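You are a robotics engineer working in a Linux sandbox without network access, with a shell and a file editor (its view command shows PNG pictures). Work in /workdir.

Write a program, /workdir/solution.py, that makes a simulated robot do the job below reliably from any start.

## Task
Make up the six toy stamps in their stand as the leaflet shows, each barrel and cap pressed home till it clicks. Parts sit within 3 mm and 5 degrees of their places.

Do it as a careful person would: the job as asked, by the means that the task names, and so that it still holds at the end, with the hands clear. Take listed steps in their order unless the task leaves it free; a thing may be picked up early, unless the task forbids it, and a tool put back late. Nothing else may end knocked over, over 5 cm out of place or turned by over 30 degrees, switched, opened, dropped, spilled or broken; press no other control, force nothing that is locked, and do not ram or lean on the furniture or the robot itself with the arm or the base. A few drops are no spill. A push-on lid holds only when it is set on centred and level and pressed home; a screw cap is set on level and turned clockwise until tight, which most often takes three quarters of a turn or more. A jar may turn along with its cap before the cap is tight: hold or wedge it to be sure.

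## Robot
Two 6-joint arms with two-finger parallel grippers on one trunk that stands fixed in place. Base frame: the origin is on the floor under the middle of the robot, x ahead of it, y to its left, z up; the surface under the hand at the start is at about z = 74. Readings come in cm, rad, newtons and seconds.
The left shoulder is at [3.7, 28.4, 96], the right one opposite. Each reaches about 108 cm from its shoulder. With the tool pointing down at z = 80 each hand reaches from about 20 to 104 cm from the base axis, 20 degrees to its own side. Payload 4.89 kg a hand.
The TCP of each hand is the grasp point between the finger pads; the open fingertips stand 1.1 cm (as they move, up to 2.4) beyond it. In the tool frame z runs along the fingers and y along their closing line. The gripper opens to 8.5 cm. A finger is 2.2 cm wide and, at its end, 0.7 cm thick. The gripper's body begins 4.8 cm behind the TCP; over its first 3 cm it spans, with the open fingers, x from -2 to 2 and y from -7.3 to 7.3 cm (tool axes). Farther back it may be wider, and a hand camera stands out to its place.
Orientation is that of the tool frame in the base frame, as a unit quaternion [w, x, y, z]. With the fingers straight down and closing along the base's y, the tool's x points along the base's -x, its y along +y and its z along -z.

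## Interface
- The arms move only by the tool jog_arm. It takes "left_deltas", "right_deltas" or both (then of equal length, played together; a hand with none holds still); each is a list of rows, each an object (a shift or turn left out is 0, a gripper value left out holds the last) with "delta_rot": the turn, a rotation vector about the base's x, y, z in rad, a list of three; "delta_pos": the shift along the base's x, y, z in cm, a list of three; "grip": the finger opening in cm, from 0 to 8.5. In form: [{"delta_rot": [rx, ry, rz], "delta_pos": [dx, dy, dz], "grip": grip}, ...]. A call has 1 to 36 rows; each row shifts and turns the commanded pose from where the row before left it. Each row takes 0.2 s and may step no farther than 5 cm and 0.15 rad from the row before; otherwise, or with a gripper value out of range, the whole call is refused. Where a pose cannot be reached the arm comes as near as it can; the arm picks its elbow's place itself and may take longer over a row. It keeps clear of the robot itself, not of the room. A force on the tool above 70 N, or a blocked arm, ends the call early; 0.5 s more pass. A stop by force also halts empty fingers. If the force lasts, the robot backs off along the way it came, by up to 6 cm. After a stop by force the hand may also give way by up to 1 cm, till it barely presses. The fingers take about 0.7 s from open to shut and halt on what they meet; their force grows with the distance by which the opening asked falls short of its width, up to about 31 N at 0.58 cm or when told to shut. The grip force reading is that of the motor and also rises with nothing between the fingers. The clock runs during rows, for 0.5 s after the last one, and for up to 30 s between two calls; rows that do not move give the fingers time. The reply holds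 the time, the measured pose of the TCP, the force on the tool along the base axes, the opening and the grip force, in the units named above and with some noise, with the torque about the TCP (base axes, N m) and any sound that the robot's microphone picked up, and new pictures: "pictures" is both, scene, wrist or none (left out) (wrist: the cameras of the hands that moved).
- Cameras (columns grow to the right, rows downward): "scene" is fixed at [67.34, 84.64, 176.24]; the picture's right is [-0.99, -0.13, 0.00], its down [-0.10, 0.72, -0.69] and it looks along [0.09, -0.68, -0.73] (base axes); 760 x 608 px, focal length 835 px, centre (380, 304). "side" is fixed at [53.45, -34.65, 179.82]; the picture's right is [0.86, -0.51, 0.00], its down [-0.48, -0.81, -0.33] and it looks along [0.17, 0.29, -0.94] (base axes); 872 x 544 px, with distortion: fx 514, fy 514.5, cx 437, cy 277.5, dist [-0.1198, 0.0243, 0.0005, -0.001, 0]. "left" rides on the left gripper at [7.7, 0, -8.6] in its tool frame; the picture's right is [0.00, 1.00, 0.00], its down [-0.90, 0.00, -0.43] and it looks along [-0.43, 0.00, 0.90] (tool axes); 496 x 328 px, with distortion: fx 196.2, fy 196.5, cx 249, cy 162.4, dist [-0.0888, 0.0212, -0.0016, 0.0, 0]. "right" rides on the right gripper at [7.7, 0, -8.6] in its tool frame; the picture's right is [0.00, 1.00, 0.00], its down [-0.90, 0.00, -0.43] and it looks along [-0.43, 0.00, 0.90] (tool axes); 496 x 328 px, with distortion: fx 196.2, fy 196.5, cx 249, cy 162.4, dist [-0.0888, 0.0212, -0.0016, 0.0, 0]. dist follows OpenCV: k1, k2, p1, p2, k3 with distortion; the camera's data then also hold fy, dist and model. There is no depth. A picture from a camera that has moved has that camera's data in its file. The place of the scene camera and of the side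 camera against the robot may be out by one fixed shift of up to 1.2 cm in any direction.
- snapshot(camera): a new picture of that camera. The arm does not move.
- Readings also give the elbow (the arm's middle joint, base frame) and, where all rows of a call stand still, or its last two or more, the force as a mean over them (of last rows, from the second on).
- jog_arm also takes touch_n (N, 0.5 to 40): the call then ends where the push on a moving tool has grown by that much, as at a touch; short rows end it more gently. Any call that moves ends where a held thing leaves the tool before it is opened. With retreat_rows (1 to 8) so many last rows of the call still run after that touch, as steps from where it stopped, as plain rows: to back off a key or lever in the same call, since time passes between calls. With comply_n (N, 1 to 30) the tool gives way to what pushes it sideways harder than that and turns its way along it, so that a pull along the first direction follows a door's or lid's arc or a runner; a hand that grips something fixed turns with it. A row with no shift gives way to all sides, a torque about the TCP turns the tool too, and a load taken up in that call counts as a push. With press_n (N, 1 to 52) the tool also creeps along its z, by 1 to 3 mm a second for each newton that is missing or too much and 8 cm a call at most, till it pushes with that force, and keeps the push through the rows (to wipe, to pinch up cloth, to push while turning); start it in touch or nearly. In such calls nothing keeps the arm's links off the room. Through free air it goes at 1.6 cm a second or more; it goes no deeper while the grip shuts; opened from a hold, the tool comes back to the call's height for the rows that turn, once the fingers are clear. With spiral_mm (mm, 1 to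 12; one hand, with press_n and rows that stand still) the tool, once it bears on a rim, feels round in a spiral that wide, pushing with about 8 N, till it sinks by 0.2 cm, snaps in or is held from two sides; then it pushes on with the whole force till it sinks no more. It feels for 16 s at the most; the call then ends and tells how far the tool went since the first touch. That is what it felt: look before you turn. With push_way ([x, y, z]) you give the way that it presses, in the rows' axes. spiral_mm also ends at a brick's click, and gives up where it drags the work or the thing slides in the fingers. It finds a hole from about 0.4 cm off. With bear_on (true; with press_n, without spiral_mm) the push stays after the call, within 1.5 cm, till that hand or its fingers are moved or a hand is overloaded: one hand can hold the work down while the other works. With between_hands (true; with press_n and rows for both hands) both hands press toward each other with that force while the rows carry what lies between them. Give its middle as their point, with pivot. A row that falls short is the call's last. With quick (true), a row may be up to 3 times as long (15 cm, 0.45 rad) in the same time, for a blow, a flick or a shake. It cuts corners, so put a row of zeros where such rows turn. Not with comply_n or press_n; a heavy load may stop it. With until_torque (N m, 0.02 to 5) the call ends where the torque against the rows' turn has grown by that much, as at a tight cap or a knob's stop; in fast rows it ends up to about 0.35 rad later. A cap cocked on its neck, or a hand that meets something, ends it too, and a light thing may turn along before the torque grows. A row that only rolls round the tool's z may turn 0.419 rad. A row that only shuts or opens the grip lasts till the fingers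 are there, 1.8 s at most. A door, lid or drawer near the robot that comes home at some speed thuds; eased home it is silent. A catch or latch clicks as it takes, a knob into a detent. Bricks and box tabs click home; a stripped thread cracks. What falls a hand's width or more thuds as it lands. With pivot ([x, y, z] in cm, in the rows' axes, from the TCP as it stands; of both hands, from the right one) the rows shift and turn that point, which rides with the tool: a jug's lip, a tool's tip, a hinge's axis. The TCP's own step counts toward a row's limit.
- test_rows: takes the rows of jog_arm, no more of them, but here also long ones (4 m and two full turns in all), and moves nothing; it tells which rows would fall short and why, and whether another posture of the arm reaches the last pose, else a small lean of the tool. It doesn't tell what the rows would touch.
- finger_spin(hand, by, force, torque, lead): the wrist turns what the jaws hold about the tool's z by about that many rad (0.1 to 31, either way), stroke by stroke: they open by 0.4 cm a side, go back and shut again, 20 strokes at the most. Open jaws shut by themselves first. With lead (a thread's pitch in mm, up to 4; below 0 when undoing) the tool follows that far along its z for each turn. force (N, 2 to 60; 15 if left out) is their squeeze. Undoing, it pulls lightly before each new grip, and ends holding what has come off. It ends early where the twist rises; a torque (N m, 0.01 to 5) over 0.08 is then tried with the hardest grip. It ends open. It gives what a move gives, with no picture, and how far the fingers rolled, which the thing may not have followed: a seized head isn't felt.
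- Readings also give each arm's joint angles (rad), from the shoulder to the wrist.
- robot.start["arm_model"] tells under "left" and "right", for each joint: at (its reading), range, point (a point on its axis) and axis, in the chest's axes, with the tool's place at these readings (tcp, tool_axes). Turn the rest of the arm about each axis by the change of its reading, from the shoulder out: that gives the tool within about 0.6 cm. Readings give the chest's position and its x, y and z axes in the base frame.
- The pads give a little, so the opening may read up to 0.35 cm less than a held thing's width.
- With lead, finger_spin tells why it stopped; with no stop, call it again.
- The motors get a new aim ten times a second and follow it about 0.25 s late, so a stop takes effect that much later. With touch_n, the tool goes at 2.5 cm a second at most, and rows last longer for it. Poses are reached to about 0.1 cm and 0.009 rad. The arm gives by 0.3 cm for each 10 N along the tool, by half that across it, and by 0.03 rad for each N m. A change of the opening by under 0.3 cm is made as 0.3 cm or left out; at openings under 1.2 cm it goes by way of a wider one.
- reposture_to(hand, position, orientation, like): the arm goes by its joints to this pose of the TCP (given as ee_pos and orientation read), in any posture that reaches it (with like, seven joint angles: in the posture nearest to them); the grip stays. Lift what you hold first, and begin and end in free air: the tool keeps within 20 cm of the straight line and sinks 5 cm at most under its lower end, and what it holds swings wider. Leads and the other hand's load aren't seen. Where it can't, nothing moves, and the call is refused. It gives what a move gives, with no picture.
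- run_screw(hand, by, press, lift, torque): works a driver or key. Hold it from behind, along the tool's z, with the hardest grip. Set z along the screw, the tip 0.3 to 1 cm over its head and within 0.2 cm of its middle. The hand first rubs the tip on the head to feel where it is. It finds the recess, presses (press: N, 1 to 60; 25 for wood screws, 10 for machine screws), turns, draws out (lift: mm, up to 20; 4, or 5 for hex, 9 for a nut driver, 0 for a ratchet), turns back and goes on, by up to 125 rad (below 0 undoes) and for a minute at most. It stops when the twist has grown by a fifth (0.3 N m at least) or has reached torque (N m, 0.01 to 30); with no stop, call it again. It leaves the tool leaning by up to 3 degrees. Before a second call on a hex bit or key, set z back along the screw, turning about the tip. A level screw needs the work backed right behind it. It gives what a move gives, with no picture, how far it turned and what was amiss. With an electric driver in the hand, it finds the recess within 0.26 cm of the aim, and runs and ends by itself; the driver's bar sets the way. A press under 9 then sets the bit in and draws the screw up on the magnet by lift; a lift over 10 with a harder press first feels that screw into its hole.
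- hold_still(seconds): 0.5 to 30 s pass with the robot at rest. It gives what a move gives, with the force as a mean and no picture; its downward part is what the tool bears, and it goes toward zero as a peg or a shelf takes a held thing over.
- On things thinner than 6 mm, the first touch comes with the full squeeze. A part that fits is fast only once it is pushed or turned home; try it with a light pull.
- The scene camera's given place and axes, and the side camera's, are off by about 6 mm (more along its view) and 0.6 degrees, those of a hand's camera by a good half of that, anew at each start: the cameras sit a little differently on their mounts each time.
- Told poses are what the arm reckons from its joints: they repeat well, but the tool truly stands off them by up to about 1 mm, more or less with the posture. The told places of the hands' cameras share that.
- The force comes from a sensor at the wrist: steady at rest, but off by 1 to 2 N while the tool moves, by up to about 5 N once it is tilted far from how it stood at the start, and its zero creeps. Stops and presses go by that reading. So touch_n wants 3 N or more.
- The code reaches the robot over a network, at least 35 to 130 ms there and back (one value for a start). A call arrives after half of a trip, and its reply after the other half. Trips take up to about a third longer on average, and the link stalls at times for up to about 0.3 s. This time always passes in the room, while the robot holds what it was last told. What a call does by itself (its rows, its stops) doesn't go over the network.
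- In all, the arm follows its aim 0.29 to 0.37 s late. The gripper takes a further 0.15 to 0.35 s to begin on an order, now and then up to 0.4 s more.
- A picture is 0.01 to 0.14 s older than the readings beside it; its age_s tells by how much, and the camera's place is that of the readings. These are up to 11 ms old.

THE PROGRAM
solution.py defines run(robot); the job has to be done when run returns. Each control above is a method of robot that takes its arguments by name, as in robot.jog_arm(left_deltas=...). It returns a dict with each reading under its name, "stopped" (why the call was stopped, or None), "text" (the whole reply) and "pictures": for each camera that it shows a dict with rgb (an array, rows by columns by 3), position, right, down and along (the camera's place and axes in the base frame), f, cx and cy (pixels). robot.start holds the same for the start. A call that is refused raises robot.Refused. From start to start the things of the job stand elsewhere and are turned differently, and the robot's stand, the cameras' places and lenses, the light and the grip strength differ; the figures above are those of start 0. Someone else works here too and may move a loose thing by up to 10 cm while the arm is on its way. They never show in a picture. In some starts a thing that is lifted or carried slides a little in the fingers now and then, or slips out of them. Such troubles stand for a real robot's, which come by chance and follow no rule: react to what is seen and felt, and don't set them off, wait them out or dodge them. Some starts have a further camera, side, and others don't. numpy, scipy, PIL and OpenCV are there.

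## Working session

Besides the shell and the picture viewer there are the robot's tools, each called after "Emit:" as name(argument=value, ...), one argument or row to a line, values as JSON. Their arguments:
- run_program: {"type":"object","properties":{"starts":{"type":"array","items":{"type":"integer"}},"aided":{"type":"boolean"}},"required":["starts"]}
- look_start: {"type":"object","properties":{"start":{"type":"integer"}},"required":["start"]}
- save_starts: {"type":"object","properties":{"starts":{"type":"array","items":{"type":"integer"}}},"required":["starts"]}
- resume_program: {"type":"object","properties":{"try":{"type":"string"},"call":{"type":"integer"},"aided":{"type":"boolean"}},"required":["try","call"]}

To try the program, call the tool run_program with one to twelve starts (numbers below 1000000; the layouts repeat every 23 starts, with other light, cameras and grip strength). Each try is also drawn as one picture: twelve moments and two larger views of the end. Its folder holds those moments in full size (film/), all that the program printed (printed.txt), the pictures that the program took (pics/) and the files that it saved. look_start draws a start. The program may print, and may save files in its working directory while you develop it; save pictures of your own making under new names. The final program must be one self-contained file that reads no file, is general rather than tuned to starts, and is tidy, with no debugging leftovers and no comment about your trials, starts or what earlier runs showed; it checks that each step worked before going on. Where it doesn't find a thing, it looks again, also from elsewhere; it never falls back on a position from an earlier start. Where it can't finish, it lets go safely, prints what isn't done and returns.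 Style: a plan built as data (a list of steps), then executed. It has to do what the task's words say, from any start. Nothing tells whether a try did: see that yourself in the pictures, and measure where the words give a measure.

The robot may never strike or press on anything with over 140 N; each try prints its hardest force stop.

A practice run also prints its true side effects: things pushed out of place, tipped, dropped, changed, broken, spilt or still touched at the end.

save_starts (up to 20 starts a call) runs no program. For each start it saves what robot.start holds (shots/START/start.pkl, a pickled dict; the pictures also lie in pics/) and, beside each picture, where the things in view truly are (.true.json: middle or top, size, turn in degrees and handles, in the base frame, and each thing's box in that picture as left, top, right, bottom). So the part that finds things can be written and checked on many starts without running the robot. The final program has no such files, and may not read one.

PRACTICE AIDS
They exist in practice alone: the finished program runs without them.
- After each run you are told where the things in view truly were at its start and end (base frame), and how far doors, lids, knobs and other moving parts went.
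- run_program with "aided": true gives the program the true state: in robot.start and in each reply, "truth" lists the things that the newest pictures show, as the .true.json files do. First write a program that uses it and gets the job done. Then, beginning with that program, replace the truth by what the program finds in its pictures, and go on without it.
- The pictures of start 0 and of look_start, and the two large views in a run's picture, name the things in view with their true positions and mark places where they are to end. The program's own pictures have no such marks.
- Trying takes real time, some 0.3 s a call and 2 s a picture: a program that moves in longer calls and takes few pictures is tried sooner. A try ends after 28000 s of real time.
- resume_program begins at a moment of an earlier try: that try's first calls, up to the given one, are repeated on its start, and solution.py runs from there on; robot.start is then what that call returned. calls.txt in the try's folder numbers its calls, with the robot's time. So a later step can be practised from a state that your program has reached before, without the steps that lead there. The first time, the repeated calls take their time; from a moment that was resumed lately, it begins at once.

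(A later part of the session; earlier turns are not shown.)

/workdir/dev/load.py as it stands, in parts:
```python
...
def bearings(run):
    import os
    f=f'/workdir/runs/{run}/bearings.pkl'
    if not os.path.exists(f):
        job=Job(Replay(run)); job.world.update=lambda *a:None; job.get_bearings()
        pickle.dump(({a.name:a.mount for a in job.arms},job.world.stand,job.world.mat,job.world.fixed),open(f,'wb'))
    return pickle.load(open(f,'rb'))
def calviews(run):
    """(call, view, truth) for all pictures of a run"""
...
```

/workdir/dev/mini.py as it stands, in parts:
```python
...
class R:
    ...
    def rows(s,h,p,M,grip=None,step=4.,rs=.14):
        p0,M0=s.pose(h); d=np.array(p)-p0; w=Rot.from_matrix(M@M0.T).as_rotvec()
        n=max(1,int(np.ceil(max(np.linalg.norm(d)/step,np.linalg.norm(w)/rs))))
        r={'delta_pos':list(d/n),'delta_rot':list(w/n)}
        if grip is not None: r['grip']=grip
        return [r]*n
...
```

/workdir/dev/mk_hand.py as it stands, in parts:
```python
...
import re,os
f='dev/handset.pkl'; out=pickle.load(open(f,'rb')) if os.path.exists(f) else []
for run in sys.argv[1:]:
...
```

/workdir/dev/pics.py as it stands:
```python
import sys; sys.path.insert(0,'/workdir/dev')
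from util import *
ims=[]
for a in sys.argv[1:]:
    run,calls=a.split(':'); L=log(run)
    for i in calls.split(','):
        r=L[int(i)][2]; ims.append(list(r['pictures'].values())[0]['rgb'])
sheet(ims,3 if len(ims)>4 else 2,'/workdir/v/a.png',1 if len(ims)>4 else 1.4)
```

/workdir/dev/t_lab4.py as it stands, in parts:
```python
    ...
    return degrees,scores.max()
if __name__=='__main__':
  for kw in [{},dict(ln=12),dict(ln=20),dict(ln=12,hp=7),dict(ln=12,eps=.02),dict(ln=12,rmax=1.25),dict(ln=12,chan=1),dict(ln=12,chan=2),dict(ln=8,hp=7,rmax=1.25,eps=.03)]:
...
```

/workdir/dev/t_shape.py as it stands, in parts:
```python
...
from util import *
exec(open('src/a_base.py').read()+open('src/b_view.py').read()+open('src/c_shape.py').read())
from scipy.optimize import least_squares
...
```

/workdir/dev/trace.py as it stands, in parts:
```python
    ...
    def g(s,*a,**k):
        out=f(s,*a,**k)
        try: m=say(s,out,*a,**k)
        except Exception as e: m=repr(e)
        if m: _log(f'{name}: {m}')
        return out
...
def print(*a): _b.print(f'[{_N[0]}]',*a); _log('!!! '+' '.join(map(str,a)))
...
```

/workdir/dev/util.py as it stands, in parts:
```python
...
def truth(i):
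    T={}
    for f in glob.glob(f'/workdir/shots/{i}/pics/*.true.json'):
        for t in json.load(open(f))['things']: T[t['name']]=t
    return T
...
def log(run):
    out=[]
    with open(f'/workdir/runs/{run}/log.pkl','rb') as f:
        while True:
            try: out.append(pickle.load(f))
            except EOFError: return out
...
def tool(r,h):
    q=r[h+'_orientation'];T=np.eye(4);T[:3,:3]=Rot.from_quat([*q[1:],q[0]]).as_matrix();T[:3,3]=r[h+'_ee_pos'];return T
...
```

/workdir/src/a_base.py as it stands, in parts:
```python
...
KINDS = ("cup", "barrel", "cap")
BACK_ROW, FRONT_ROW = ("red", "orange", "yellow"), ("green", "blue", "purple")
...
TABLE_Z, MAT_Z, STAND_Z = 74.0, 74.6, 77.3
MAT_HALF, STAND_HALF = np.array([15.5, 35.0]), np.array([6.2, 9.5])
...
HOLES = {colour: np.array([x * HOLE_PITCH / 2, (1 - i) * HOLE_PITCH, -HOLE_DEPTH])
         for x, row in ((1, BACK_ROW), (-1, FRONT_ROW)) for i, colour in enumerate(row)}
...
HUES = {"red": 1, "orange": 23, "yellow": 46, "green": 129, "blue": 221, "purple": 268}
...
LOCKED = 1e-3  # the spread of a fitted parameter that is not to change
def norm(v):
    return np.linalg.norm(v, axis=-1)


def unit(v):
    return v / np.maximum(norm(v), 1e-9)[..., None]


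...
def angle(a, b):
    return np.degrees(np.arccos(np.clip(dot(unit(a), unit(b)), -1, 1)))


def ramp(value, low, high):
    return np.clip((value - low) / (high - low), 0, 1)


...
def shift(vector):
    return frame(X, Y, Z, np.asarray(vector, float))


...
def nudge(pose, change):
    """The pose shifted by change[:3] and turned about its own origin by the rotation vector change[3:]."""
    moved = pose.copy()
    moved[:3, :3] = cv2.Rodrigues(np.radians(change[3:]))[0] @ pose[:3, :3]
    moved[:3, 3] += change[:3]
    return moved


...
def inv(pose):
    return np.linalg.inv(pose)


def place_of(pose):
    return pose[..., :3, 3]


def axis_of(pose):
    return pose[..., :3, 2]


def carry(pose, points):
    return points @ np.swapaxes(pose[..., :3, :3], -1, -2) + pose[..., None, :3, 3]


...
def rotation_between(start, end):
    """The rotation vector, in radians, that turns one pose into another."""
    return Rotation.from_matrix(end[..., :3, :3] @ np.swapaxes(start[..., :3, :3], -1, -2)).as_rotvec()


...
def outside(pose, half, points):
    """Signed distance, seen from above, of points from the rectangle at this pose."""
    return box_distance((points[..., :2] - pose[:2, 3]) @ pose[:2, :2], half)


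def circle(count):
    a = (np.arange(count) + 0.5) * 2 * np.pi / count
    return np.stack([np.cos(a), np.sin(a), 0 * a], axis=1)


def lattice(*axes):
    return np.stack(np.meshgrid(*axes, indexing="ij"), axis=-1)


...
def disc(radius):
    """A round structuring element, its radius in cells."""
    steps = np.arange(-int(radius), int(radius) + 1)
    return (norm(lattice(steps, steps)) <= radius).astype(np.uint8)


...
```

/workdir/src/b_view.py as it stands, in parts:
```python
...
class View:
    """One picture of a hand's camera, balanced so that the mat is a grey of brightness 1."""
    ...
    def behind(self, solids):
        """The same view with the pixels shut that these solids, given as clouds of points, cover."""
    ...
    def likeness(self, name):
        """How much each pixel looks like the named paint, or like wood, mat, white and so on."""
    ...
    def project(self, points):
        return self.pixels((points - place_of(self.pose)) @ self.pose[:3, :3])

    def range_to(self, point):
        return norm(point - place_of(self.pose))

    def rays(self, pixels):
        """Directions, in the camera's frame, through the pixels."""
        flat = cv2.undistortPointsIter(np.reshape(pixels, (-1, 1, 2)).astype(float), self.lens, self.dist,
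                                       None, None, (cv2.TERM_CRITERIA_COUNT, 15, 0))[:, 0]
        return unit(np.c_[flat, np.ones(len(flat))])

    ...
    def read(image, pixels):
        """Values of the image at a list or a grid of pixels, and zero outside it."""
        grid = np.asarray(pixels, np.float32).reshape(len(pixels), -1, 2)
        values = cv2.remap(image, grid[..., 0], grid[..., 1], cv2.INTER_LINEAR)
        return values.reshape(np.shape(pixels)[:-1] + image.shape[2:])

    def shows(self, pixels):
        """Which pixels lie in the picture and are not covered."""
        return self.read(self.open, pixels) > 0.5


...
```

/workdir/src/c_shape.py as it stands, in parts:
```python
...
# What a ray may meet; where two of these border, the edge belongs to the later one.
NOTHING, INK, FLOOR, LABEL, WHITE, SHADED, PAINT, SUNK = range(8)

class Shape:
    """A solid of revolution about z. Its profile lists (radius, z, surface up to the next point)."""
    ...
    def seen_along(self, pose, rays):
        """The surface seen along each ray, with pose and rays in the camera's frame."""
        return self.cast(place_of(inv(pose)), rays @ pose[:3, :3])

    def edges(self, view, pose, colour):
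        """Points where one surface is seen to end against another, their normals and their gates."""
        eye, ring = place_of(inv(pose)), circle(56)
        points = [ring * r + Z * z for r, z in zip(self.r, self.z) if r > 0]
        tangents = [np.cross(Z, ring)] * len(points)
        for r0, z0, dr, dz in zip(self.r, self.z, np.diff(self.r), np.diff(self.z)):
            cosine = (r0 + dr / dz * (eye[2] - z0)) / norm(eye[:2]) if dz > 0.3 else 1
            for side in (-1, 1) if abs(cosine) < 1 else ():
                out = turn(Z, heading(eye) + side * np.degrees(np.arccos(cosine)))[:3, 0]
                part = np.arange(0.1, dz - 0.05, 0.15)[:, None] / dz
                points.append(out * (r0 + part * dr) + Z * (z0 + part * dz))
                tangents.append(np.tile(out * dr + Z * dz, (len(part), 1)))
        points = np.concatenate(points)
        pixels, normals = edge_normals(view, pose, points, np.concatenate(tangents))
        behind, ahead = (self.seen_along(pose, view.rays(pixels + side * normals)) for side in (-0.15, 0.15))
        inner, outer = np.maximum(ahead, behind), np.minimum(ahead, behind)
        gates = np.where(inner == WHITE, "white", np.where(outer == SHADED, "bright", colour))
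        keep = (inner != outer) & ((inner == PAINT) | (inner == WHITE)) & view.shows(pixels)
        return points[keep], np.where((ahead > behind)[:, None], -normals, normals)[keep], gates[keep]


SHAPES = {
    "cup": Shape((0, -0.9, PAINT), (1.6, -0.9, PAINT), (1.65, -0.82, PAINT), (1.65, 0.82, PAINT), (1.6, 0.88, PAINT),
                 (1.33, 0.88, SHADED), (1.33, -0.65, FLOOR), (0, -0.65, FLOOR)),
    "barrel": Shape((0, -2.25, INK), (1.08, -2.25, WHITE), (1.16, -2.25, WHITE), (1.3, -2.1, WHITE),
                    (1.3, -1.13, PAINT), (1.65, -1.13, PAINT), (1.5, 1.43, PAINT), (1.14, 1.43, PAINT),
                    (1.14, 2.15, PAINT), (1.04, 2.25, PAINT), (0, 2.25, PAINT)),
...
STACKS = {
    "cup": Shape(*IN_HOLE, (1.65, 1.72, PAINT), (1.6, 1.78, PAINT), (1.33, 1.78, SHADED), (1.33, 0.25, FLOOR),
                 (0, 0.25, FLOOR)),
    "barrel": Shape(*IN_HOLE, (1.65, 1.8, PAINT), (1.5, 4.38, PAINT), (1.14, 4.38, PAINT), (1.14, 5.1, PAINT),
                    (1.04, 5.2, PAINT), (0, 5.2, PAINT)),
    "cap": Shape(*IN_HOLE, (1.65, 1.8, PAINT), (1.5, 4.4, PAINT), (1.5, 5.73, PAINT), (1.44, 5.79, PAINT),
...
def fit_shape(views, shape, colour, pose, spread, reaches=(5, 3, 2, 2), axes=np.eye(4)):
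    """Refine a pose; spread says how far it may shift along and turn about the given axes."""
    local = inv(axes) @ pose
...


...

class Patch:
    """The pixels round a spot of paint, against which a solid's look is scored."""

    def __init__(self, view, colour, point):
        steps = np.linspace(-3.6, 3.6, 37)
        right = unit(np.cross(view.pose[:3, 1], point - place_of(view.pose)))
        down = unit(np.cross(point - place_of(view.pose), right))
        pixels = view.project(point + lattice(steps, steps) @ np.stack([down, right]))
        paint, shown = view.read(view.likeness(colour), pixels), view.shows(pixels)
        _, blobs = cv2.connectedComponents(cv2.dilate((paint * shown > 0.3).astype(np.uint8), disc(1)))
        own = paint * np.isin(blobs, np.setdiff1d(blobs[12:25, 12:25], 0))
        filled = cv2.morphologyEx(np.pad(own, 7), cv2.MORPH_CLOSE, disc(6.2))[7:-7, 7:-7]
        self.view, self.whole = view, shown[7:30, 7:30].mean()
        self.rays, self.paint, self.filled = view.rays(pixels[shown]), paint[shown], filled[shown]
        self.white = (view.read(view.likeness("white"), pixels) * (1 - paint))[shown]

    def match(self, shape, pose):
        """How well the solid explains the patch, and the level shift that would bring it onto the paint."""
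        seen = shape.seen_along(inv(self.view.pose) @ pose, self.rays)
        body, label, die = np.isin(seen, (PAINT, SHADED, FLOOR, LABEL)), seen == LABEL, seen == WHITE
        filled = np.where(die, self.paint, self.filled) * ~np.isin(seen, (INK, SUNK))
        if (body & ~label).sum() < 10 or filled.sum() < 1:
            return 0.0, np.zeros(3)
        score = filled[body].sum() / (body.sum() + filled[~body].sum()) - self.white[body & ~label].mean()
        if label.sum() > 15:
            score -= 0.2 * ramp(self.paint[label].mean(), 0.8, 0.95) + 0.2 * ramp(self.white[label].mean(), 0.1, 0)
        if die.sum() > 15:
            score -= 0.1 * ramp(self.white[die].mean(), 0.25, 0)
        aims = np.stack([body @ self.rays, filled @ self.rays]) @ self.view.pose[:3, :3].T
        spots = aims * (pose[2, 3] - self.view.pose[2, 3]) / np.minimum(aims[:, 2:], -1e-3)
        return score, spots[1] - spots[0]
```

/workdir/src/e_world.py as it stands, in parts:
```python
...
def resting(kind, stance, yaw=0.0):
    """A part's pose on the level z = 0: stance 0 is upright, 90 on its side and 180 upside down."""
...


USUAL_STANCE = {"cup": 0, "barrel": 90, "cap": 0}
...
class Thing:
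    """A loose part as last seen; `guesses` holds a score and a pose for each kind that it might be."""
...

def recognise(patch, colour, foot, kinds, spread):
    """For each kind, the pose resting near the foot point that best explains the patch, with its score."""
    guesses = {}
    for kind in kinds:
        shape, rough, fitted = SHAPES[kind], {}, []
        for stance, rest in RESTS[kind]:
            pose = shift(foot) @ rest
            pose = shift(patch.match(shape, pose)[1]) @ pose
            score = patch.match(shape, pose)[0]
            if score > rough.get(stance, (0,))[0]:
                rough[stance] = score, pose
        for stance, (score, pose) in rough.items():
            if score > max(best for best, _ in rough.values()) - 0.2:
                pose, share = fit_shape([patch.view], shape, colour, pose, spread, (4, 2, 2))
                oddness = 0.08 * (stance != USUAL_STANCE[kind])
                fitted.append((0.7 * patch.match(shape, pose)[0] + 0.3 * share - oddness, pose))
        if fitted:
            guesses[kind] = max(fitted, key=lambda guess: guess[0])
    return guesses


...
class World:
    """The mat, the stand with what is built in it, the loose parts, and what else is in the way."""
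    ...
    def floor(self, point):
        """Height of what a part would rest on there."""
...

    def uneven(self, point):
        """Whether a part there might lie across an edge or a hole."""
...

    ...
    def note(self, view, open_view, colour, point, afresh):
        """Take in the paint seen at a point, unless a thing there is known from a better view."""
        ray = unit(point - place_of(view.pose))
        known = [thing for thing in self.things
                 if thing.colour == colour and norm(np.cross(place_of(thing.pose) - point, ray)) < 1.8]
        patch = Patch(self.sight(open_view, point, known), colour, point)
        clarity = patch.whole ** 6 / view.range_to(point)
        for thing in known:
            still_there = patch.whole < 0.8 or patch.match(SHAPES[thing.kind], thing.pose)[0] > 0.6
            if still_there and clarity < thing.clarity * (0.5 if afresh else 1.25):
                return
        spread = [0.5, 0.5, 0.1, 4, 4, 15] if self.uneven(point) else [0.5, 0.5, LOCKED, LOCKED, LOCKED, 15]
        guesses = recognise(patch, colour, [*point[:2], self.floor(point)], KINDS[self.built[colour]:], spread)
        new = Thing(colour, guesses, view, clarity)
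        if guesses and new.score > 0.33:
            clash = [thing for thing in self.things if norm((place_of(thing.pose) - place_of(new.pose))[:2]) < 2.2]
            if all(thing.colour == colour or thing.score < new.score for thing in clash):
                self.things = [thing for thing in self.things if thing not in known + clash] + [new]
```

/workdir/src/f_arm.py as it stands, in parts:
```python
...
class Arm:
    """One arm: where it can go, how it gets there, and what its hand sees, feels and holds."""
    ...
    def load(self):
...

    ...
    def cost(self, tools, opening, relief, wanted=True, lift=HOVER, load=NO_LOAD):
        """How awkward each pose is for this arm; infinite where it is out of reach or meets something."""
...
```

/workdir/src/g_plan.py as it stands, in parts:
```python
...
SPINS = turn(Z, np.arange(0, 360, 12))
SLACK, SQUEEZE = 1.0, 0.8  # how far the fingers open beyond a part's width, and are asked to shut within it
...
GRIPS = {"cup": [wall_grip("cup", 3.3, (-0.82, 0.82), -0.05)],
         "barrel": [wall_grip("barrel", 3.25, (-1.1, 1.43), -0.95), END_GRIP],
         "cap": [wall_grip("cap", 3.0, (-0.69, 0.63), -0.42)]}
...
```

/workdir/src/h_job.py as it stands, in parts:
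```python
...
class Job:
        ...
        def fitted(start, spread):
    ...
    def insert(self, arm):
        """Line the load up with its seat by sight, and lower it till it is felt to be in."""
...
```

```bash
cd /workdir; python - <<'E'
import re
p='src/c_shape.py'; s=open(p).read()
s=s.replace("NOTHING, INK, FLOOR, LABEL, WHITE, SHADED, PAINT, SUNK = range(8)","NOTHING, INK, FLOOR, LABEL, WHITE, SHADED, PAINT, BASE, SUNK = range(9)")
s=s.replace('''    "cup": Shape((0, -0.9, PAINT), (1.6, -0.9, PAINT), (1.65, -0.82, PAINT), (1.65, 0.82, PAINT), (1.6, 0.88, PAINT),
                 (1.33, 0.88, SHADED), (1.33, -0.65, FLOOR), (0, -0.65, FLOOR)),''','''    "cup": Shape((0, -0.9, BASE), (1.35, -0.9, PAINT), (1.6, -0.9, PAINT), (1.65, -0.82, PAINT), (1.65, 0.82, PAINT),
                 (1.6, 0.88, PAINT), (1.33, 0.88, SHADED), (1.33, -0.65, FLOOR), (0, -0.65, FLOOR)),''')
i=s.index('class Patch:')
s=s[:i]+'''class Patch:
    """The pixels round a spot of paint, against which a solid's look is scored."""

    def __init__(self, view, colour, point):
        steps = np.linspace(-3.6, 3.6, 37)
        right = unit(np.cross(view.pose[:3, 1], point - place_of(view.pose)))
        down = unit(np.cross(point - place_of(view.pose), right))
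        pixels = view.project(point + lattice(steps, steps) @ np.stack([down, right]))
        paint, shown = view.read(view.likeness(colour), pixels), view.shows(pixels)
        _, blobs = cv2.connectedComponents(cv2.dilate((paint * shown > 0.3).astype(np.uint8), disc(1)))
        own = paint * np.isin(blobs, np.setdiff1d(blobs[12:25, 12:25], 0))
        filled = cv2.morphologyEx(np.pad(own, 7), cv2.MORPH_CLOSE, disc(6.2))[7:-7, 7:-7]
        self.view, self.colour, self.whole = view, colour, shown[7:30, 7:30].mean()
        self.rays, self.paint, self.filled = view.rays(pixels[shown]), paint[shown], filled[shown]
        self.white = (view.read(view.likeness("white"), pixels) * (1 - paint))[shown]
        self.shade = np.log(view.read(view.value, pixels)[shown] + 0.01)

    def surfaces(self, shape, pose):
        return shape.seen_along(inv(self.view.pose) @ pose, self.rays)

    def match(self, shape, pose):
        """How well the solid explains the patch, and the level shift that would bring it onto the paint."""
        seen = self.surfaces(shape, pose)
        body, label, die = np.isin(seen, (PAINT, BASE, SHADED, FLOOR, LABEL)), seen == LABEL, seen == WHITE
        filled = np.where(die, self.paint, self.filled) * ~np.isin(seen, (INK, SUNK))
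        if (body & ~label).sum() < 10 or filled.sum() < 1:
            return 0.0, np.zeros(3)
        score = filled[body].sum() / (body.sum() + filled[~body].sum()) - self.white[body & ~label].mean()
        if label.sum() > 15:
            score -= 0.2 * ramp(self.paint[label].mean(), 0.8, 0.95) + 0.2 * ramp(self.white[label].mean(), 0.1, 0)
        if die.sum() > 15:
            score -= 0.1 * ramp(self.white[die].mean(), 0.25, 0)
        aims = np.stack([body @ self.rays, filled @ self.rays]) @ self.view.pose[:3, :3].T
        spots = aims * (pose[2, 3] - self.view.pose[2, 3]) / np.minimum(aims[:, 2:], -1e-3)
        return score, spots[1] - spots[0]

    def fit(self, shape, pose, spread, reaches=(4, 2, 2)):
        """The solid's refined pose, after its score; a flat face must look even, and a hollow must not."""
        pose, share = fit_shape([self.view], shape, self.colour, pose, spread, reaches)
        score, seen = 0.7 * self.match(shape, pose)[0] + 0.3 * share, self.surfaces(shape, pose)
        for face, low, high in ((seen == BASE, 0.06, 0.11), (np.isin(seen, (SHADED, FLOOR)), 0.04, 0.025)):
            if face.sum() > 60:
                score -= 0.3 * ramp(self.shade[face].std(), low, high)
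        return score, pose
'''
open(p,'w').write(s)
p='src/e_world.py'; s=open(p).read()
s=s.replace('''def recognise(patch, colour, foot, kinds, spread):''','''def recognise(patch, foot, kinds, spread):''')
s=s.replace('''                pose, share = fit_shape([patch.view], shape, colour, pose, spread, (4, 2, 2))
                oddness = 0.08 * (stance != USUAL_STANCE[kind])
                fitted.append((0.7 * patch.match(shape, pose)[0] + 0.3 * share - oddness, pose))
''','''                score, pose = patch.fit(shape, pose, spread)
                fitted.append((score - 0.08 * (stance != USUAL_STANCE[kind]), pose))
''')
s=s.replace("recognise(patch, colour, [","recognise(patch, [")
open(p,'w').write(s)
E
cat > dev/t_cup2.py <<'E'
exec(open('/workdir/dev/load.py').read())
# recognition of loose parts in all close views
import collections
res=collections.Counter(); M=[]
for run in sys.argv[1:]:
    W=World(); _,W.stand,W.mat,_=bearings(run)
    for i,v,T in calviews(run):
        for t in T or []:
            c=t['name'].split()[0]; k=t['name'].split()[-1]; C=np.array(t['centre'])
            if C[2]>76 or c not in HUES or not(13<v.range_to(C)<26 and angle(place_of(v.pose)-C,Z)<45): continue
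            if not v.shows(v.project(C+circle(12)*2.6)).all(): continue
            p=Patch(v,c,np.r_[C[:2],MAT_Z+1.2]); spread = [0.5, 0.5, 0.1, 4, 4, 15] if W.uneven(C) else [0.5, 0.5, LOCKED, LOCKED, LOCKED, 15]
            th=Thing(c,recognise(p,[*C[:2],W.floor(C)],KINDS,spread))
            ok=th.kind==k and abs(angle(axis_of(th.pose),Z)-t['tilt'])<20
            res[k,ok]+=1
            if not ok or th.score<.6: print(run,i,c,k,t['tilt'],'->',{a:(round(b[0],2),round(angle(axis_of(b[1]),Z))) for a,b in th.guesses.items()})
print(res)
E
OMP_NUM_THREADS=1 python dev/t_cup2.py 013_start2 012_start0 & OMP_NUM_THREADS=1 python dev/t_cup2.py 013_start1 013_start3 013_start4; wait
```

```text
Counter({('cap', np.True_): 58, ('cup', np.True_): 38, ('barrel', np.True_): 2})
013_start4 340 green barrel 94 -> {'cup': (np.float64(0.67), 90), 'barrel': (np.float64(0.54), 93), 'cap': (np.float64(0.48), 90)}
Counter({('cup', np.True_): 98, ('cap', np.True_): 97, ('barrel', np.True_): 6, ('barrel', False): 1})
```

```bash
cd /workdir; sed -i 's/C\[2\]>76 or/C[2]>77 or/' dev/t_cup2.py; OMP_NUM_THREADS=1 python dev/t_cup2.py 013_start2 012_start0 | sed 's/np.float64//g' & OMP_NUM_THREADS=1 python dev/t_cup2.py 013_start1 013_start3 013_start4| sed 's/np.float64//g'; wait; python dev/pics.py 013_start4:326,340
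```

```text
Counter({('cap', np.True_): 58, ('barrel', np.True_): 46, ('cup', np.True_): 39})
013_start4 340 green barrel 94 -> {'cup': ((0.67), 90), 'barrel': ((0.54), 93), 'cap': ((0.48), 90)}
Counter({('barrel', np.True_): 108, ('cup', np.True_): 98, ('cap', np.True_): 97, ('barrel', False): 1})
```

View /workdir/v/a.png

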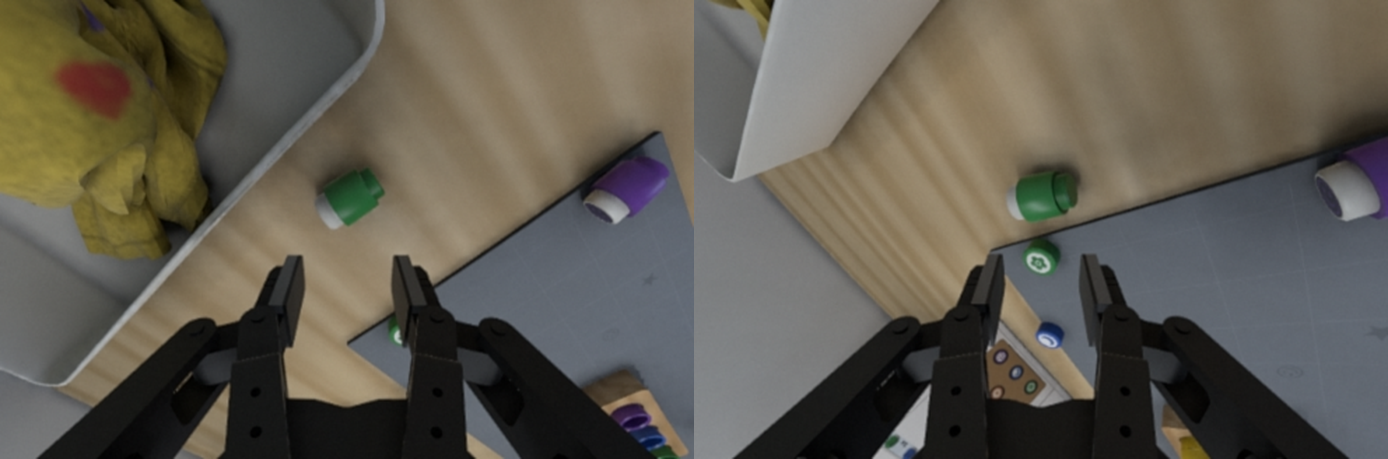

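```bash
cd /workdir; cat > dev/t_hand1.py <<'E'
exec(open('/workdir/dev/load.py').read())
np.set_printoptions(suppress=True,precision=2,linewidth=200)
D=pickle.load(open('dev/handset.pkl','rb')); rows=[]
def prep(d):
    v=View.__new__(View); v.__dict__=dict(d['view']); v.maps={}
    st=bearings(d['run'])[1]; seat=st@shift(HOLES[d['colour']]); k=KINDS.index(d['kind'])
    if k: v=v.behind([carry(seat,STACKS[KINDS[k-1]].hull*[1.1,1.1,1.03])])
    return v
def painted(shape):
    s=copy(shape); s.surface=np.where(s.surface==WHITE,INK,s.surface); return s
def iou(v,sh,c,pose):
    p=Patch(v,c,place_of(pose)); seen=p.surfaces(sh,pose)
    body=np.isin(seen,(PAINT,BASE)); out=np.isin(seen,(NOTHING,INK,WHITE))
    return p.paint[body].sum()/(body.sum()+p.paint[out].sum())
if __name__=='__main__':
  for d in D:
    v=prep(d); k,c=d['kind'],d['colour']; P=v.tool@d['pose']; r=[]
    for sh in (SHAPES[k],painted(SHAPES[k])):
        pose,share=fit_shape([v],sh,c,P,[.1,.05,.1,.5,2,.5],axes=v.tool)
        a=inv(v.tool)@pose
        e=v.tool[:3,:3].T@(np.array(d['truth']['centre'])-place_of(pose)) if d['truth'] else np.full(3,np.nan)
        r+=[share,*e[[0,2]],np.degrees(rotation_between(d['pose'],a))[1]]
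    rows.append((k,d['lean'],c,np.r_[r,iou(v,sh,c,pose),Patch(v,c,place_of(P)).match(sh,pose)[0]]))
  for r in sorted(rows,key=lambda r:r[:2]):
    if r[0]=='barrel': print(*r)
  for k in KINDS:
    a=np.array([r[3] for r in rows if r[0]==k]); print(k,len(a),'\n',np.nanmin(a,0),'\n',np.nanmedian(a,0),'\n',np.nanmax(a,0))
E
OMP_NUM_THREADS=1 python dev/t_hand1.py
```

```text
barrel -54.0 green [ 0.49  0.07 -0.03  0.23  0.49  0.07 -0.03  0.23  0.82  0.83]
barrel -48.0 green [ 0.71 -0.18  0.06  1.59  0.71 -0.18  0.06  1.59  0.9   0.9 ]
barrel -48.0 blue [ 0.98 -0.14  0.02  1.53  0.98 -0.14  0.02  1.53  0.94  0.94]
barrel -48.0 purple [0.71  nan  nan 0.7  0.71  nan  nan 0.7  0.88 0.9 ]
barrel -48.0 red [ 0.56  0.08 -0.04  0.24  0.56  0.08 -0.04  0.24  0.92  0.92]
barrel -48.0 yellow [ 0.95 -0.05  0.01  1.25  0.95 -0.05  0.01  1.25  0.95  0.94]
barrel -48.0 yellow [ 0.97 -0.01 -0.09  0.62  0.97 -0.01 -0.09  0.62  0.96  0.94]
barrel -48.0 yellow [ 0.93  0.01 -0.13  0.92  0.93  0.01 -0.13  0.92  0.96  0.94]
barrel -48.0 yellow [ 0.95 -0.07 -0.06  1.54  0.95 -0.07 -0.06  1.54  0.96  0.94]
barrel -48.0 yellow [ 0.96 -0.03 -0.08  0.58  0.96 -0.03 -0.08  0.58  0.96  0.95]
barrel -48.0 yellow [ 0.95 -0.09 -0.06  1.47  0.95 -0.09 -0.06  1.47  0.95  0.95]
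barrel -48.0 red [ 0.56 -0.   -0.    1.46  0.56 -0.   -0.    1.46  0.93  0.93]
barrel 48.0 red [ 0.65 -0.01 -0.05  0.11  0.91 -0.02 -0.04  0.14  0.96  0.97]
barrel 48.0 orange [ 0.58  0.03 -0.05  0.04  0.92  0.03 -0.06  0.08  0.93  0.92]
barrel 48.0 yellow [ 0.52  0.08 -0.03 -0.22  0.8   0.08 -0.03 -0.19  0.96  0.94]
barrel 48.0 orange [ 0.47  0.1  -0.06 -0.77  0.75  0.1  -0.06 -0.63  0.95  0.97]
barrel 48.0 yellow [ 0.51 -0.13  0.11  0.33  0.82 -0.13  0.11  0.3   0.9   0.84]
barrel 48.0 red [ 0.56  0.12 -0.12  0.22  0.87  0.12 -0.12  0.22  0.96  0.96]
barrel 48.0 red [ 0.54 -0.19 -0.06 -0.07  0.85 -0.19 -0.06 -0.01  0.93  0.96]
barrel 48.0 orange [ 0.59 -0.07 -0.05  0.51  0.96 -0.07 -0.05  0.44  0.91  0.94]
barrel 48.0 yellow [ 0.44 -0.18  0.02 -0.49  0.69 -0.18  0.02 -0.42  0.92  0.91]
barrel 48.0 green [ 0.33 -0.14  0.02  0.42  0.56 -0.14  0.03  0.45  0.77  0.84]
barrel 48.0 blue [ 0.55 -0.1  -0.09 -0.15  0.81 -0.1  -0.09 -0.3   0.91  0.88]
barrel 48.0 purple [0.32  nan  nan 0.36 0.46  nan  nan 0.36 0.84 0.85]
barrel 48.0 orange [ 0.44 -0.05  0.01  0.14  0.71 -0.05  0.01  0.15  0.88  0.9 ]
barrel 48.0 yellow [ 0.46  0.04 -0.14 -0.    0.72  0.03 -0.14  0.07  0.9   0.92]
barrel 54.0 orange [ 0.35  0.01 -0.1   1.64  0.56  0.01 -0.1   1.64  0.9   0.92]
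barrel 66.0 red [ 0.9  -0.07 -0.08  0.56  0.88 -0.01 -0.13  0.64  0.94  0.97]
barrel 102.0 yellow [ 0.6   0.    0.   -0.25  0.96 -0.01  0.01  0.16  0.73  0.96]
barrel 102.0 yellow [ 0.35 -0.1  -0.06 -0.25  0.96 -0.1  -0.06 -0.23  0.69  0.94]
barrel 108.0 orange [ 0.61 -0.04  0.07 -0.62  0.9  -0.05  0.09 -0.44  0.52  0.93]
barrel 108.0 orange [ 0.35 -0.05 -0.03  4.29  0.98 -0.05 -0.02  4.21  0.47  0.95]
cup 26 
 [ 0.43 -0.12 -0.19 -1.49  0.43 -0.12 -0.19 -1.49  0.52  0.64] 
 [ 0.56  0.04 -0.05 -0.03  0.56  0.04 -0.05 -0.03  0.84  0.92] 
 [0.7  0.17 0.05 1.39 0.7  0.17 0.05 1.39 0.93 0.97]
barrel 32 
 [ 0.32 -0.19 -0.14 -0.77  0.46 -0.19 -0.14 -0.63  0.47  0.83] 
 [ 0.56 -0.04 -0.05  0.35  0.86 -0.04 -0.05  0.33  0.92  0.94] 
 [0.98 0.12 0.11 4.29 0.98 0.12 0.11 4.21 0.96 0.97]
cap 16 
 [ 0.54  0.   -0.17  0.01  0.54  0.   -0.17  0.01  0.69  0.66] 
 [ 0.97  0.06 -0.12  0.9   0.97  0.06 -0.12  0.9   0.91  0.9 ] 
 [ 1.    0.19 -0.05  2.08  1.    0.19 -0.05  2.08  0.97  0.98]
```

```bash
cd /workdir; cat > dev/t_hand2.py <<'E'
import sys
src=open('/workdir/dev/t_hand1.py').read().split("if __name__")[0]; exec(src)
rng=np.random.default_rng(0); half=int(sys.argv[1]); out=[]
def examine(v,k,c,held):
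    sh=painted(SHAPES[k]); E=v.tool@held; patch=Patch(v,c,place_of(E))
    def fitted(start,spread):
        pose,share=fit_shape([v],sh,c,start,spread,axes=v.tool); return patch.match(sh,pose)[0],share,pose
    a=fitted(E,[.15,.05,.15,.5,3,.5])
    slips = lattice([-0.6,-.3,0,.3,0.6], [0], [-0.5, 0, 0.5, 1], [0], [-20, -10, 0, 10, 20], [0]).reshape(-1, 6)
    starts = sorted((v.tool @ nudge(held, slip) for slip in slips), key=lambda start: -patch.match(sh, start)[0])
    return [a]+[fitted(s,[.2,.05,.2,.5,5,.5]) for s in starts[:5]]
for d in D[half::2]:
    v=prep(d); k,c=d['kind'],d['colour']
    ref=fit_shape([v],painted(SHAPES[k]),c,v.tool@d['pose'],[.1,.05,.1,.5,2,.5],axes=v.tool)[0]
    for j in range(5):
        s=np.zeros(6)
        if j: 
            a=rng.uniform(0,6.3); m=[0,.3,.6,.2,.4][j]; s[[0,2]]=m*np.cos(a),m*np.sin(a); s[4]=[0,0,0,6,15][j]*rng.choice([-1,1])
        fits=examine(v,k,c,nudge(d['pose'],s))
        def err(p):
            q=inv(ref)@p; m=carry(q,np.array([[0,0,-SHAPES[k].half]]))[0]; return norm(m[:2]),angle(axis_of(q),Z)
        out.append((k,d['lean'],j,np.array([[m,sh,*err(p)] for m,sh,p in fits])))
pickle.dump(out,open(f'/tmp/h2_{half}.pkl','wb'))
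E
time (OMP_NUM_THREADS=1 python dev/t_hand2.py 0 & OMP_NUM_THREADS=1 python dev/t_hand2.py 1; wait)
cat > dev/t_hand3.py <<'E'
import pickle,numpy as np
O=sum((pickle.load(open(f'/tmp/h2_{h}.pkl','rb')) for h in(0,1)),[])
for w in (.7,.5):
 for gain in (9,.15,.08,.04):
  print('w',w,'gain',gain,end=': ')
  for k in('cup','barrel','cap'):
    r=[]
    for j in range(5):
        bad=0;n=0
        for kk,lean,jj,F in O:
            if kk!=k or jj!=j: continue
            s=w*F[:,0]+(1-w)*F[:,1]; b=s.argmax(); b=b if s[b]>s[0]+gain else 0
            n+=1; bad+=F[b,2]>.2 or F[b,3]>5
        r.append(bad)
    print(k,n,r,end='  ')
  print()
E
python dev/t_hand3.py | sed 's/np.int64//g'
```

```text
w 0.7 gain 9: cup 26 [(0), (0), (22), (13), (26)]  barrel 32 [(1), (6), (19), (10), (31)]  cap 16 [(0), (2), (12), (0), (13)]  
w 0.7 gain 0.15: cup 26 [(0), (0), (10), (13), (23)]  barrel 32 [(2), (7), (14), (10), (18)]  cap 16 [(0), (0), (7), (0), (7)]  
w 0.7 gain 0.08: cup 26 [(0), (0), (6), (13), (21)]  barrel 32 [(3), (8), (14), (11), (18)]  cap 16 [(0), (0), (5), (0), (1)]  
w 0.7 gain 0.04: cup 26 [(0), (1), (5), (15), (17)]  barrel 32 [(6), (9), (14), (11), (16)]  cap 16 [(0), (0), (4), (0), (1)]  
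w 0.5 gain 9: cup 26 [(0), (0), (22), (13), (26)]  barrel 32 [(1), (6), (19), (10), (31)]  cap 16 [(0), (2), (12), (0), (13)]  
w 0.5 gain 0.15: cup 26 [(0), (0), (8), (13), (21)]  barrel 32 [(2), (7), (13), (10), (17)]  cap 16 [(0), (0), (6), (0), (2)]  
w 0.5 gain 0.08: cup 26 [(0), (1), (4), (13), (18)]  barrel 32 [(4), (9), (13), (10), (16)]  cap 16 [(0), (0), (4), (0), (1)]  
w 0.5 gain 0.04: cup 26 [(0), (2), (4), (14), (14)]  barrel 32 [(9), (11), (14), (11), (15)]  cap 16 [(0), (0), (4), (0), (1)]  
real	0m40.308s
user	1m15.866s
sys	0m1.226s
```

```bash
cd /workdir; python - <<'E'
import pickle,numpy as np
np.set_printoptions(precision=2,linewidth=200)
O=sum((pickle.load(open(f'/tmp/h2_{h}.pkl','rb')) for h in(0,1)),[])
for k in('cup','barrel','cap'):
  for j in range(5):
    a=np.array([F[0] for kk,l,jj,F in O if kk==k and jj==j]); 
    if j: a=a[(a[:,2]>.25)|(a[:,3]>8)]
    if len(a): print(k,j,len(a),'score',np.percentile(.7*a[:,0]+.3*a[:,1],[0,10,50,90,100]),'share',np.percentile(a[:,1],[0,10,50,90,100]))
E
grep -h "find_seat" -A3 runs/012_start0/trace.txt | grep "touch_n': 4" | cut -c1-120 | head -20
```

```text
cup 0 26 score [0.57 0.74 0.81 0.86 0.89] share [0.42 0.46 0.57 0.67 0.7 ]
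cup 2 18 score [0.43 0.46 0.49 0.73 0.75] share [0.   0.   0.02 0.35 0.42]
cup 4 26 score [0.55 0.63 0.76 0.82 0.84] share [0.15 0.22 0.39 0.58 0.62]
barrel 0 32 score [0.72 0.81 0.93 0.95 0.97] share [0.49 0.6  0.86 0.97 1.  ]
barrel 1 5 score [0.68 0.72 0.79 0.91 0.94] share [0.33 0.37 0.68 0.81 0.86]
barrel 2 17 score [0.2  0.43 0.67 0.94 0.97] share [0.   0.01 0.33 0.88 0.97]
barrel 3 7 score [0.72 0.79 0.89 0.92 0.94] share [0.46 0.53 0.75 0.85 0.89]
barrel 4 31 score [0.44 0.57 0.73 0.89 0.93] share [0.02 0.21 0.46 0.84 0.91]
cap 0 16 score [0.68 0.7  0.93 0.98 0.98] share [0.55 0.69 0.98 1.   1.  ]
cap 1 1 score [0.37 0.37 0.37 0.37 0.37] share [0.02 0.02 0.02 0.02 0.02]
cap 2 10 score [0.24 0.31 0.56 0.83 0.9 ] share [0.04 0.04 0.25 0.73 0.77]
cap 4 11 score [0.42 0.53 0.74 0.81 0.81] share [0.13 0.24 0.49 0.63 0.7 ]
[55]    left {'touch_n': 4} z 80.20 F [-0.7, 0.2, 0.7] w 3.24 ['stopped in row 12 (left hand): the force on the tool cha
[71]    left {'touch_n': 4} z 80.20 F [-0.1, 0.2, 1.0] w 3.31 ['stopped in row 12 (left hand): the force on the tool cha
[88]    right {'touch_n': 4} z 80.26 F [0.6, -0.6, 0.8] w 3.31 ['stopped in row 11 (right hand): the force on the tool c
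[105]    right {'touch_n': 4} z 81.20 F [1.1, 0.5, 1.0] w 3.24 ['stopped in row 18 (right hand): the force on the tool c
[136]    right {'touch_n': 4} z 81.14 F [1.0, -0.7, 1.0] w 3.24 ['stopped in row 16 (right hand): the force on the tool 
[155]    right {'touch_n': 4} z 81.22 F [2.1, -1.1, 1.0] w 3.24 ['stopped in row 17 (right hand): the force on the tool 
[182]    left {'touch_n': 4} z 84.37 F [0.1, 0.0, -0.2] w 2.96 ['stopped in row 11 (left hand): the force on the tool ch
[202]    right {'touch_n': 4} z 83.79 F [-0.4, -0.4, 1.5] w 3.04 ['stopped in row 14 (right hand): the force on the tool
[219]    right {'touch_n': 4} z 83.82 F [0.3, -0.1, 0.8] w 3.04 ['stopped in row 15 (right hand): the force on the tool 
[237]    left {'touch_n': 4} z 80.39 F [-0.4, -0.4, 0.6] w 3.31 ['stopped in row 10 (left hand): the force on the tool c
[254]    left {'touch_n': 4} z 79.91 F [-0.4, 0.3, 1.7] w 3.28 ['stopped in row 14 (left hand): the force on the tool ch
[270]    left {'touch_n': 4} z 79.92 F [-0.8, 0.2, 2.2] w 3.31 ['stopped in row 15 (left hand): the force on the tool ch
[287]    right {'touch_n': 4} z 81.41 F [1.2, -1.0, 2.7] w 3.24 ['stopped in row 15 (right hand): the force on the tool 
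[308]    left {'touch_n': 4} z 81.30 F [-2.6, 1.6, 2.1] w 3.24 ['stopped in row 16 (left hand): the force on the tool ch
[328]    right {'touch_n': 4} z 81.17 F [0.0, 0.3, 0.6] w 3.24 ['stopped in row 17 (right hand): the force on the tool c
[350]    right {'touch_n': 4} z 83.99 F [-0.5, 0.8, 1.2] w 3.04 ['stopped in row 13 (right hand): the force on the tool 
[369]    right {'touch_n': 4} z 84.11 F [-0.1, 0.1, 0.8] w 3.04 ['stopped in row 11 (right hand): the force on the tool 
[406]    left {'touch_n': 4} z 83.99 F [-1.8, 0.7, 2.5] w 3.04 ['stopped in row 14 (left hand): the force on the tool ch
```

```bash
cd /workdir; cat > dev/t_rec.py <<'E'
exec(open('/workdir/dev/load.py').read())
np.set_printoptions(suppress=True,precision=2,linewidth=200)
import collections
res=collections.Counter(); E={k:[] for k in KINDS}
for run in sys.argv[2:]:
    W=World(); _,W.stand,W.mat,_=bearings(run)
    for i,v,T in calviews(run):
        for t in T or []:
            c=t['name'].split()[0]; k=t['name'].split()[-1]; C=np.array(t['centre'])
            if k not in sys.argv[1] or C[2]>77 or c not in HUES or not(13<v.range_to(C)<26 and angle(place_of(v.pose)-C,Z)<45): continue
            if not v.shows(v.project(C+circle(12)*2.6)).all(): continue
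            p=Patch(v,c,np.r_[C[:2],MAT_Z+1.2]); spread = [0.5, 0.5, 0.1, 4, 4, 15] if W.uneven(C) else [0.5, 0.5, LOCKED, LOCKED, LOCKED, 15]
            th=Thing(c,recognise(p,[*C[:2],W.floor(C)],KINDS,spread))
            ok=th.kind==k and abs(angle(axis_of(th.pose),Z)-t['tilt'])<20
            res[k,bool(ok)]+=1
            if ok: d=place_of(th.pose)-C; E[k].append([th.score,th.score-sorted(g[0] for g in th.guesses.values())[-2],abs(d@th.pose[:3,2]),abs(d@th.pose[:3,1])])
print(res)
for k in KINDS:
    if E[k]: print(k,np.percentile(E[k],[0,5,50,95,100],axis=0).T)
E
OMP_NUM_THREADS=1 python dev/t_rec.py barrel 013_start2 012_start0 013_start1 013_start3 013_start4 > /tmp/o1 & sleep 3
python - <<'E'
p='/workdir/src/c_shape.py'; s=open(p).read()
s=s.replace('''        gates = np.where(inner == WHITE, "white", np.where(outer == SHADED, "bright", colour))
        keep = (inner != outer) & ((inner == PAINT) | (inner == WHITE)) & view.shows(pixels)
''','''        gates = np.where(outer == SHADED, "bright", colour)
        keep = (inner == PAINT) & (outer != PAINT) & view.shows(pixels)
''').replace('"""Points where one surface is seen to end against another, their normals and their gates."""','"""Points where the paint is seen to end, their normals and their gates."""')
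open(p,'w').write(s)
E
OMP_NUM_THREADS=1 python dev/t_rec.py barrel 013_start2 012_start0 013_start1 013_start3 013_start4; wait; cat /tmp/o1
```

```text
Counter({('barrel', True): 153, ('barrel', False): 2})
barrel [[0.73 0.83 0.91 0.94 0.96]
 [0.12 0.23 0.32 0.48 0.53]
 [0.   0.01 0.06 0.15 0.19]
 [0.   0.01 0.04 0.14 0.2 ]]
Counter({('barrel', True): 154, ('barrel', False): 1})
barrel [[0.7  0.78 0.89 0.94 0.96]
 [0.03 0.17 0.3  0.41 0.43]
 [0.   0.   0.05 0.16 0.19]
 [0.   0.   0.04 0.15 0.2 ]]
```

```bash
cd /workdir; ls shots; python - <<'E'
import sys; sys.path.insert(0,'dev')
from util import *
import os
T=truth(1); print(list(T)); print(T['red barrel'] if 'red barrel' in T else list(T.values())[0])
for r in ['012_start0','013_start1','013_start2','013_start3','013_start4']:
    m,st,mat,f=pickle.load(open(f'runs/{r}/bearings.pkl','rb')) ; print(r,st[:3,3].round(1),np.degrees(np.arctan2(st[1,0],st[0,0])).round(),mat[:3,3].round(1),np.degrees(np.arctan2(mat[1,0],mat[0,0])).round())
cal=pickle.load(open('dev/cal2.pkl','rb'))
for i,(m,st,mat) in cal.items():
    st=st['left']; print(i,st[:3,3].round(1),np.degrees(np.arctan2(st[1,0],st[0,0])).round(),mat[:3,3].round(1),np.degrees(np.arctan2(mat[1,0],mat[0,0])).round())
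E
grep -n "no room" -B3 runs/013_start1/trace.txt | head -8 | cut -c1-200
```

```text
0
1
10
11
12
13
14
15
16
17
18
19
2
20
21
22
3
4
5
6
7
8
9
['red dust cup', 'orange dust cup', 'yellow dust cup', 'green dust cup', 'blue dust cup', 'purple dust cup', 'red stamp barrel', 'red picture cap', 'orange stamp barrel', 'orange picture cap', 'yellow stamp barrel', 'yellow picture cap', 'green stamp barrel', 'green picture cap', 'blue stamp barrel', 'blue picture cap']
{'name': 'red dust cup', 'centre': [79.2, 27.8, 75.5], 'size': [3.4, 3.4, 1.8], 'yaw': 114.0, 'tilt': 0, 'foot_top_z': [74.6, 76.4], 'box': [202, 161, 220, 180]}
012_start0 [84.7 -4.8 77.3] -0.0 [83.6 -4.8 74.6] -0.0
013_start1 [84.7  0.2 77.3] 0.0 [83.6  0.2 74.6] 0.0
013_start2 [79.7 -4.8 77.3] 0.0 [78.6 -4.9 74.6] -0.0
013_start3 [ 79.7 -14.8  77.3] 0.0 [ 78.6 -14.7  74.6] -0.0
013_start4 [79.7 -9.8 77.3] 0.0 [78.6 -9.8 74.6] -0.0
1 [84.8  0.2 77.3] 0.0 [83.6  0.1 74.6] -0.0
2 [79.7 -4.9 77.3] -0.0 [78.6 -4.9 74.6] -0.0
5 [79.7 -4.8 77.3] -0.0 [78.6 -4.8 74.6] -0.0
6 [79.6 -9.8 77.3] -0.0 [78.6 -9.9 74.6] -0.0
8 [79.7  0.2 77.3] 0.0 [78.6  0.1 74.6] 0.0
11 [79.7  5.1 77.3] 0.0 [78.6  5.1 74.6] -0.0
12 [79.7 -4.8 77.3] -0.0 [78.5 -4.9 74.6] -0.0
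16 [79.7 -4.8 77.3] -0.0 [78.6 -4.8 74.6] 0.0
18 [79.7  5.1 77.3] 0.0 [78.6  5.2 74.6] 0.0
20 [84.8 -4.8 77.3] -0.0 [83.5 -4.8 74.6] -0.0
21 [79.7 -9.9 77.3] -0.0 [78.6 -9.9 74.6] -0.0
22 [79.7 -4.8 77.3] -0.0 [78.7 -4.8 74.6] -0.0
128-[305] inspect: purple cup [81.62, -6.02, 77.5] tilt 0.0 ax -164 x 0.2 off [-0.05, -0.04, 0.0]
129-[305] fit: ===== purple cup done t=737.7,559.9 cpu 35
130-[308] find: green barrel 0.81 [94.66, -7.73, 76.18] tilt 93.4 ax -58 x 122.1
131:[308] !!! green barrel: there is no room to take the green barrel
132-[311] inspect: green barrel None
133-[314] find: green barrel 0.90 [94.64, -7.65, 76.18] tilt 93.4 ax -56 x 124.1
134:[314] !!! green barrel: there is no room to take the green barrel
135-[318] inspect: green barrel None
```

```bash
cd /workdir; cat > dev/t_dead.py <<'E'
exec(open('/workdir/dev/load.py').read())
import time
W=World(); _,W.stand,W.mat,W.fixed=bearings('013_start1')
class R: start=log('013_start1')[0][2]
arms=[Arm(R,h,W) for h in('left','right')]
kind=sys.argv[1]
for c in BACK_ROW: W.built[c]=3
for c in FRONT_ROW: W.built[c]=2
relief=W.relief()
def ok(pose,grips):
    for g in grips:
        for arm in arms[::-1]:
            tools = pose @ SPINS @ g.holds[:, None]
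            slant = np.abs(90 - angle(tools[..., :3, 1], Z))
            if np.isfinite(arm.cost(tools, getattr(g,'opening',g.width + SLACK), relief, slant < 20).min()): return True
    return False
ys=np.arange(0,-19,-2.0)
for x in list(np.arange(100,90,-1.5))+[88,85,82,77,75.5,74]:
    row=''
    for y in ys:
        p=np.array([x,y+.2,0]); p[2]=W.floor(p); n=0; f=0
        for yaw in (range(0,360,30) if kind=='barrel' else [0]):
            pose=shift(p)@resting(kind,USUAL_STANCE[kind],yaw)
            if p[2]>77 or outside(W.stand,STAND_HALF,carry(pose,SHAPES[kind].hull)).min()<0.1: continue
            n+=1; f+=not ok(pose,GRIPS[kind])
        row+=f' {f:2d}/{n:<2d}' if f else ('   .  ' if n else '   #  ')
    print(f'{x:5.1f}',row,flush=True)
E
(time OMP_NUM_THREADS=1 python dev/t_dead.py barrel) > /tmp/o1 2>&1 & OMP_NUM_THREADS=1 python dev/t_dead.py cap; python - <<'E'
import sys; sys.path.insert(0,'/workdir/dev')
from util import *
for i in range(23):
    T=truth(i); C=np.array([t['centre'] for t in T.values()]); print(i,len(C),C.min(0)[:2],C.max(0)[:2],end=' | ' if i%2==0 else '\n')
E
wait; cat /tmp/o1
```

```text
100.0   1/1   1/1   1/1   1/1   1/1    .     .     .     .     .  
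 98.5    .     .     .     .     .     .     .     .     .     .  
 97.0    .    1/1    .     .     .     .     .     .     .     .  
 95.5   1/1   1/1    .     .     .     .     .     .     .     .  
 94.0    .     .     .     .     .     .     .     .     .     .  
 92.5   1/1    #     #     #     #     .     .     .     .     .  
 91.0    #     #     #     #     #     #     .     .     .     .  
 88.0    #     #     #     #     #     #     .     .     .     .  
 85.0    #     #     #     #     #     #     .     .     .     .  
 82.0    #     #     #     #     #     #     .     .     .     .  
 77.0    #     #     #     #     #     .     .     .     .     .  
 75.5    .     .     .     .     .     .     .     .     .     .  
 74.0    .     .     .     .     .     .     .     .     .     .  
0 16 [ 68.3 -33.9] [98.6 26.4] | 1 16 [ 70.7 -35.8] [97.2 30. ]
2 16 [ 64.5 -53.8] [92.5 26.7] | 3 16 [ 63.9 -52.2] [95.1 16. ]
4 16 [ 63.8 -56.4] [93.5 14.1] | 5 16 [ 64.5 -47.2] [92.9 24.7]
6 16 [ 63.6 -54.4] [92.1 21.5] | 7 16 [ 62.9 -46.2] [93.5 21.5]
8 16 [ 63.7 -35.5] [93.6 30. ] | 9 16 [ 68.5 -41.9] [97.6 20. ]
10 16 [ 65.2 -44.8] [92.8 31. ] | 11 16 [ 64.4 -34.4] [93.  34.2]
12 16 [ 63.7 -38.3] [99.3 23.2] | 13 16 [ 65. -32.] [93.5 30.1]
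14 16 [ 64.3 -27.7] [93.7 36.4] | 15 16 [ 69.6 -47.1] [97.9 25. ]
16 16 [ 61.8 -34.6] [100.7  25.9] | 17 16 [ 63.7 -29. ] [94.8 36.6]
18 16 [ 62.5 -29.2] [96.3 35. ] | 19 16 [ 64.1 -35.3] [93.4 35.2]
20 16 [ 67.7 -40.7] [98.5 23. ] | 21 16 [ 61.9 -43.3] [92.9 19.5]
22 16 [ 60.4 -38.7] [93.6 25.7] | 100.0  12/12 12/12 12/12 12/12 12/12 11/12 11/12 11/12 11/12 11/12
 98.5   6/12  8/12  7/12  5/12  4/12   .     .     .     .     .  
 97.0  12/12 10/12 11/12  7/12  6/12  1/12   .     .     .     .  
 95.5  10/12  9/12 10/12  6/12  2/12  4/12  3/12   .     .     .  
 94.0  10/12 10/12  9/12  8/12  5/12  4/12  3/12   .     .     .  
 92.5    #     #     #     #     #     .    1/12   .     .     .  
 91.0    #     #     #     #     #     #    1/9    .     .     .  
 88.0    #     #     #     #     #     #    4/8    .     .     .  
 85.0    #     #     #     #     #     #    4/8    .     .     .  
 82.0    #     #     #     #     #     #    4/8    .     .     .  
 77.0    #     #     #     #     #     .     .     .     .     .  
 75.5    .     .     .     .     .     .     .     .     .     .  
 74.0    .     .     .     .     .     .     .     .     .     .  

real	0m19.575s
user	0m19.181s
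sys	0m0.321s
```

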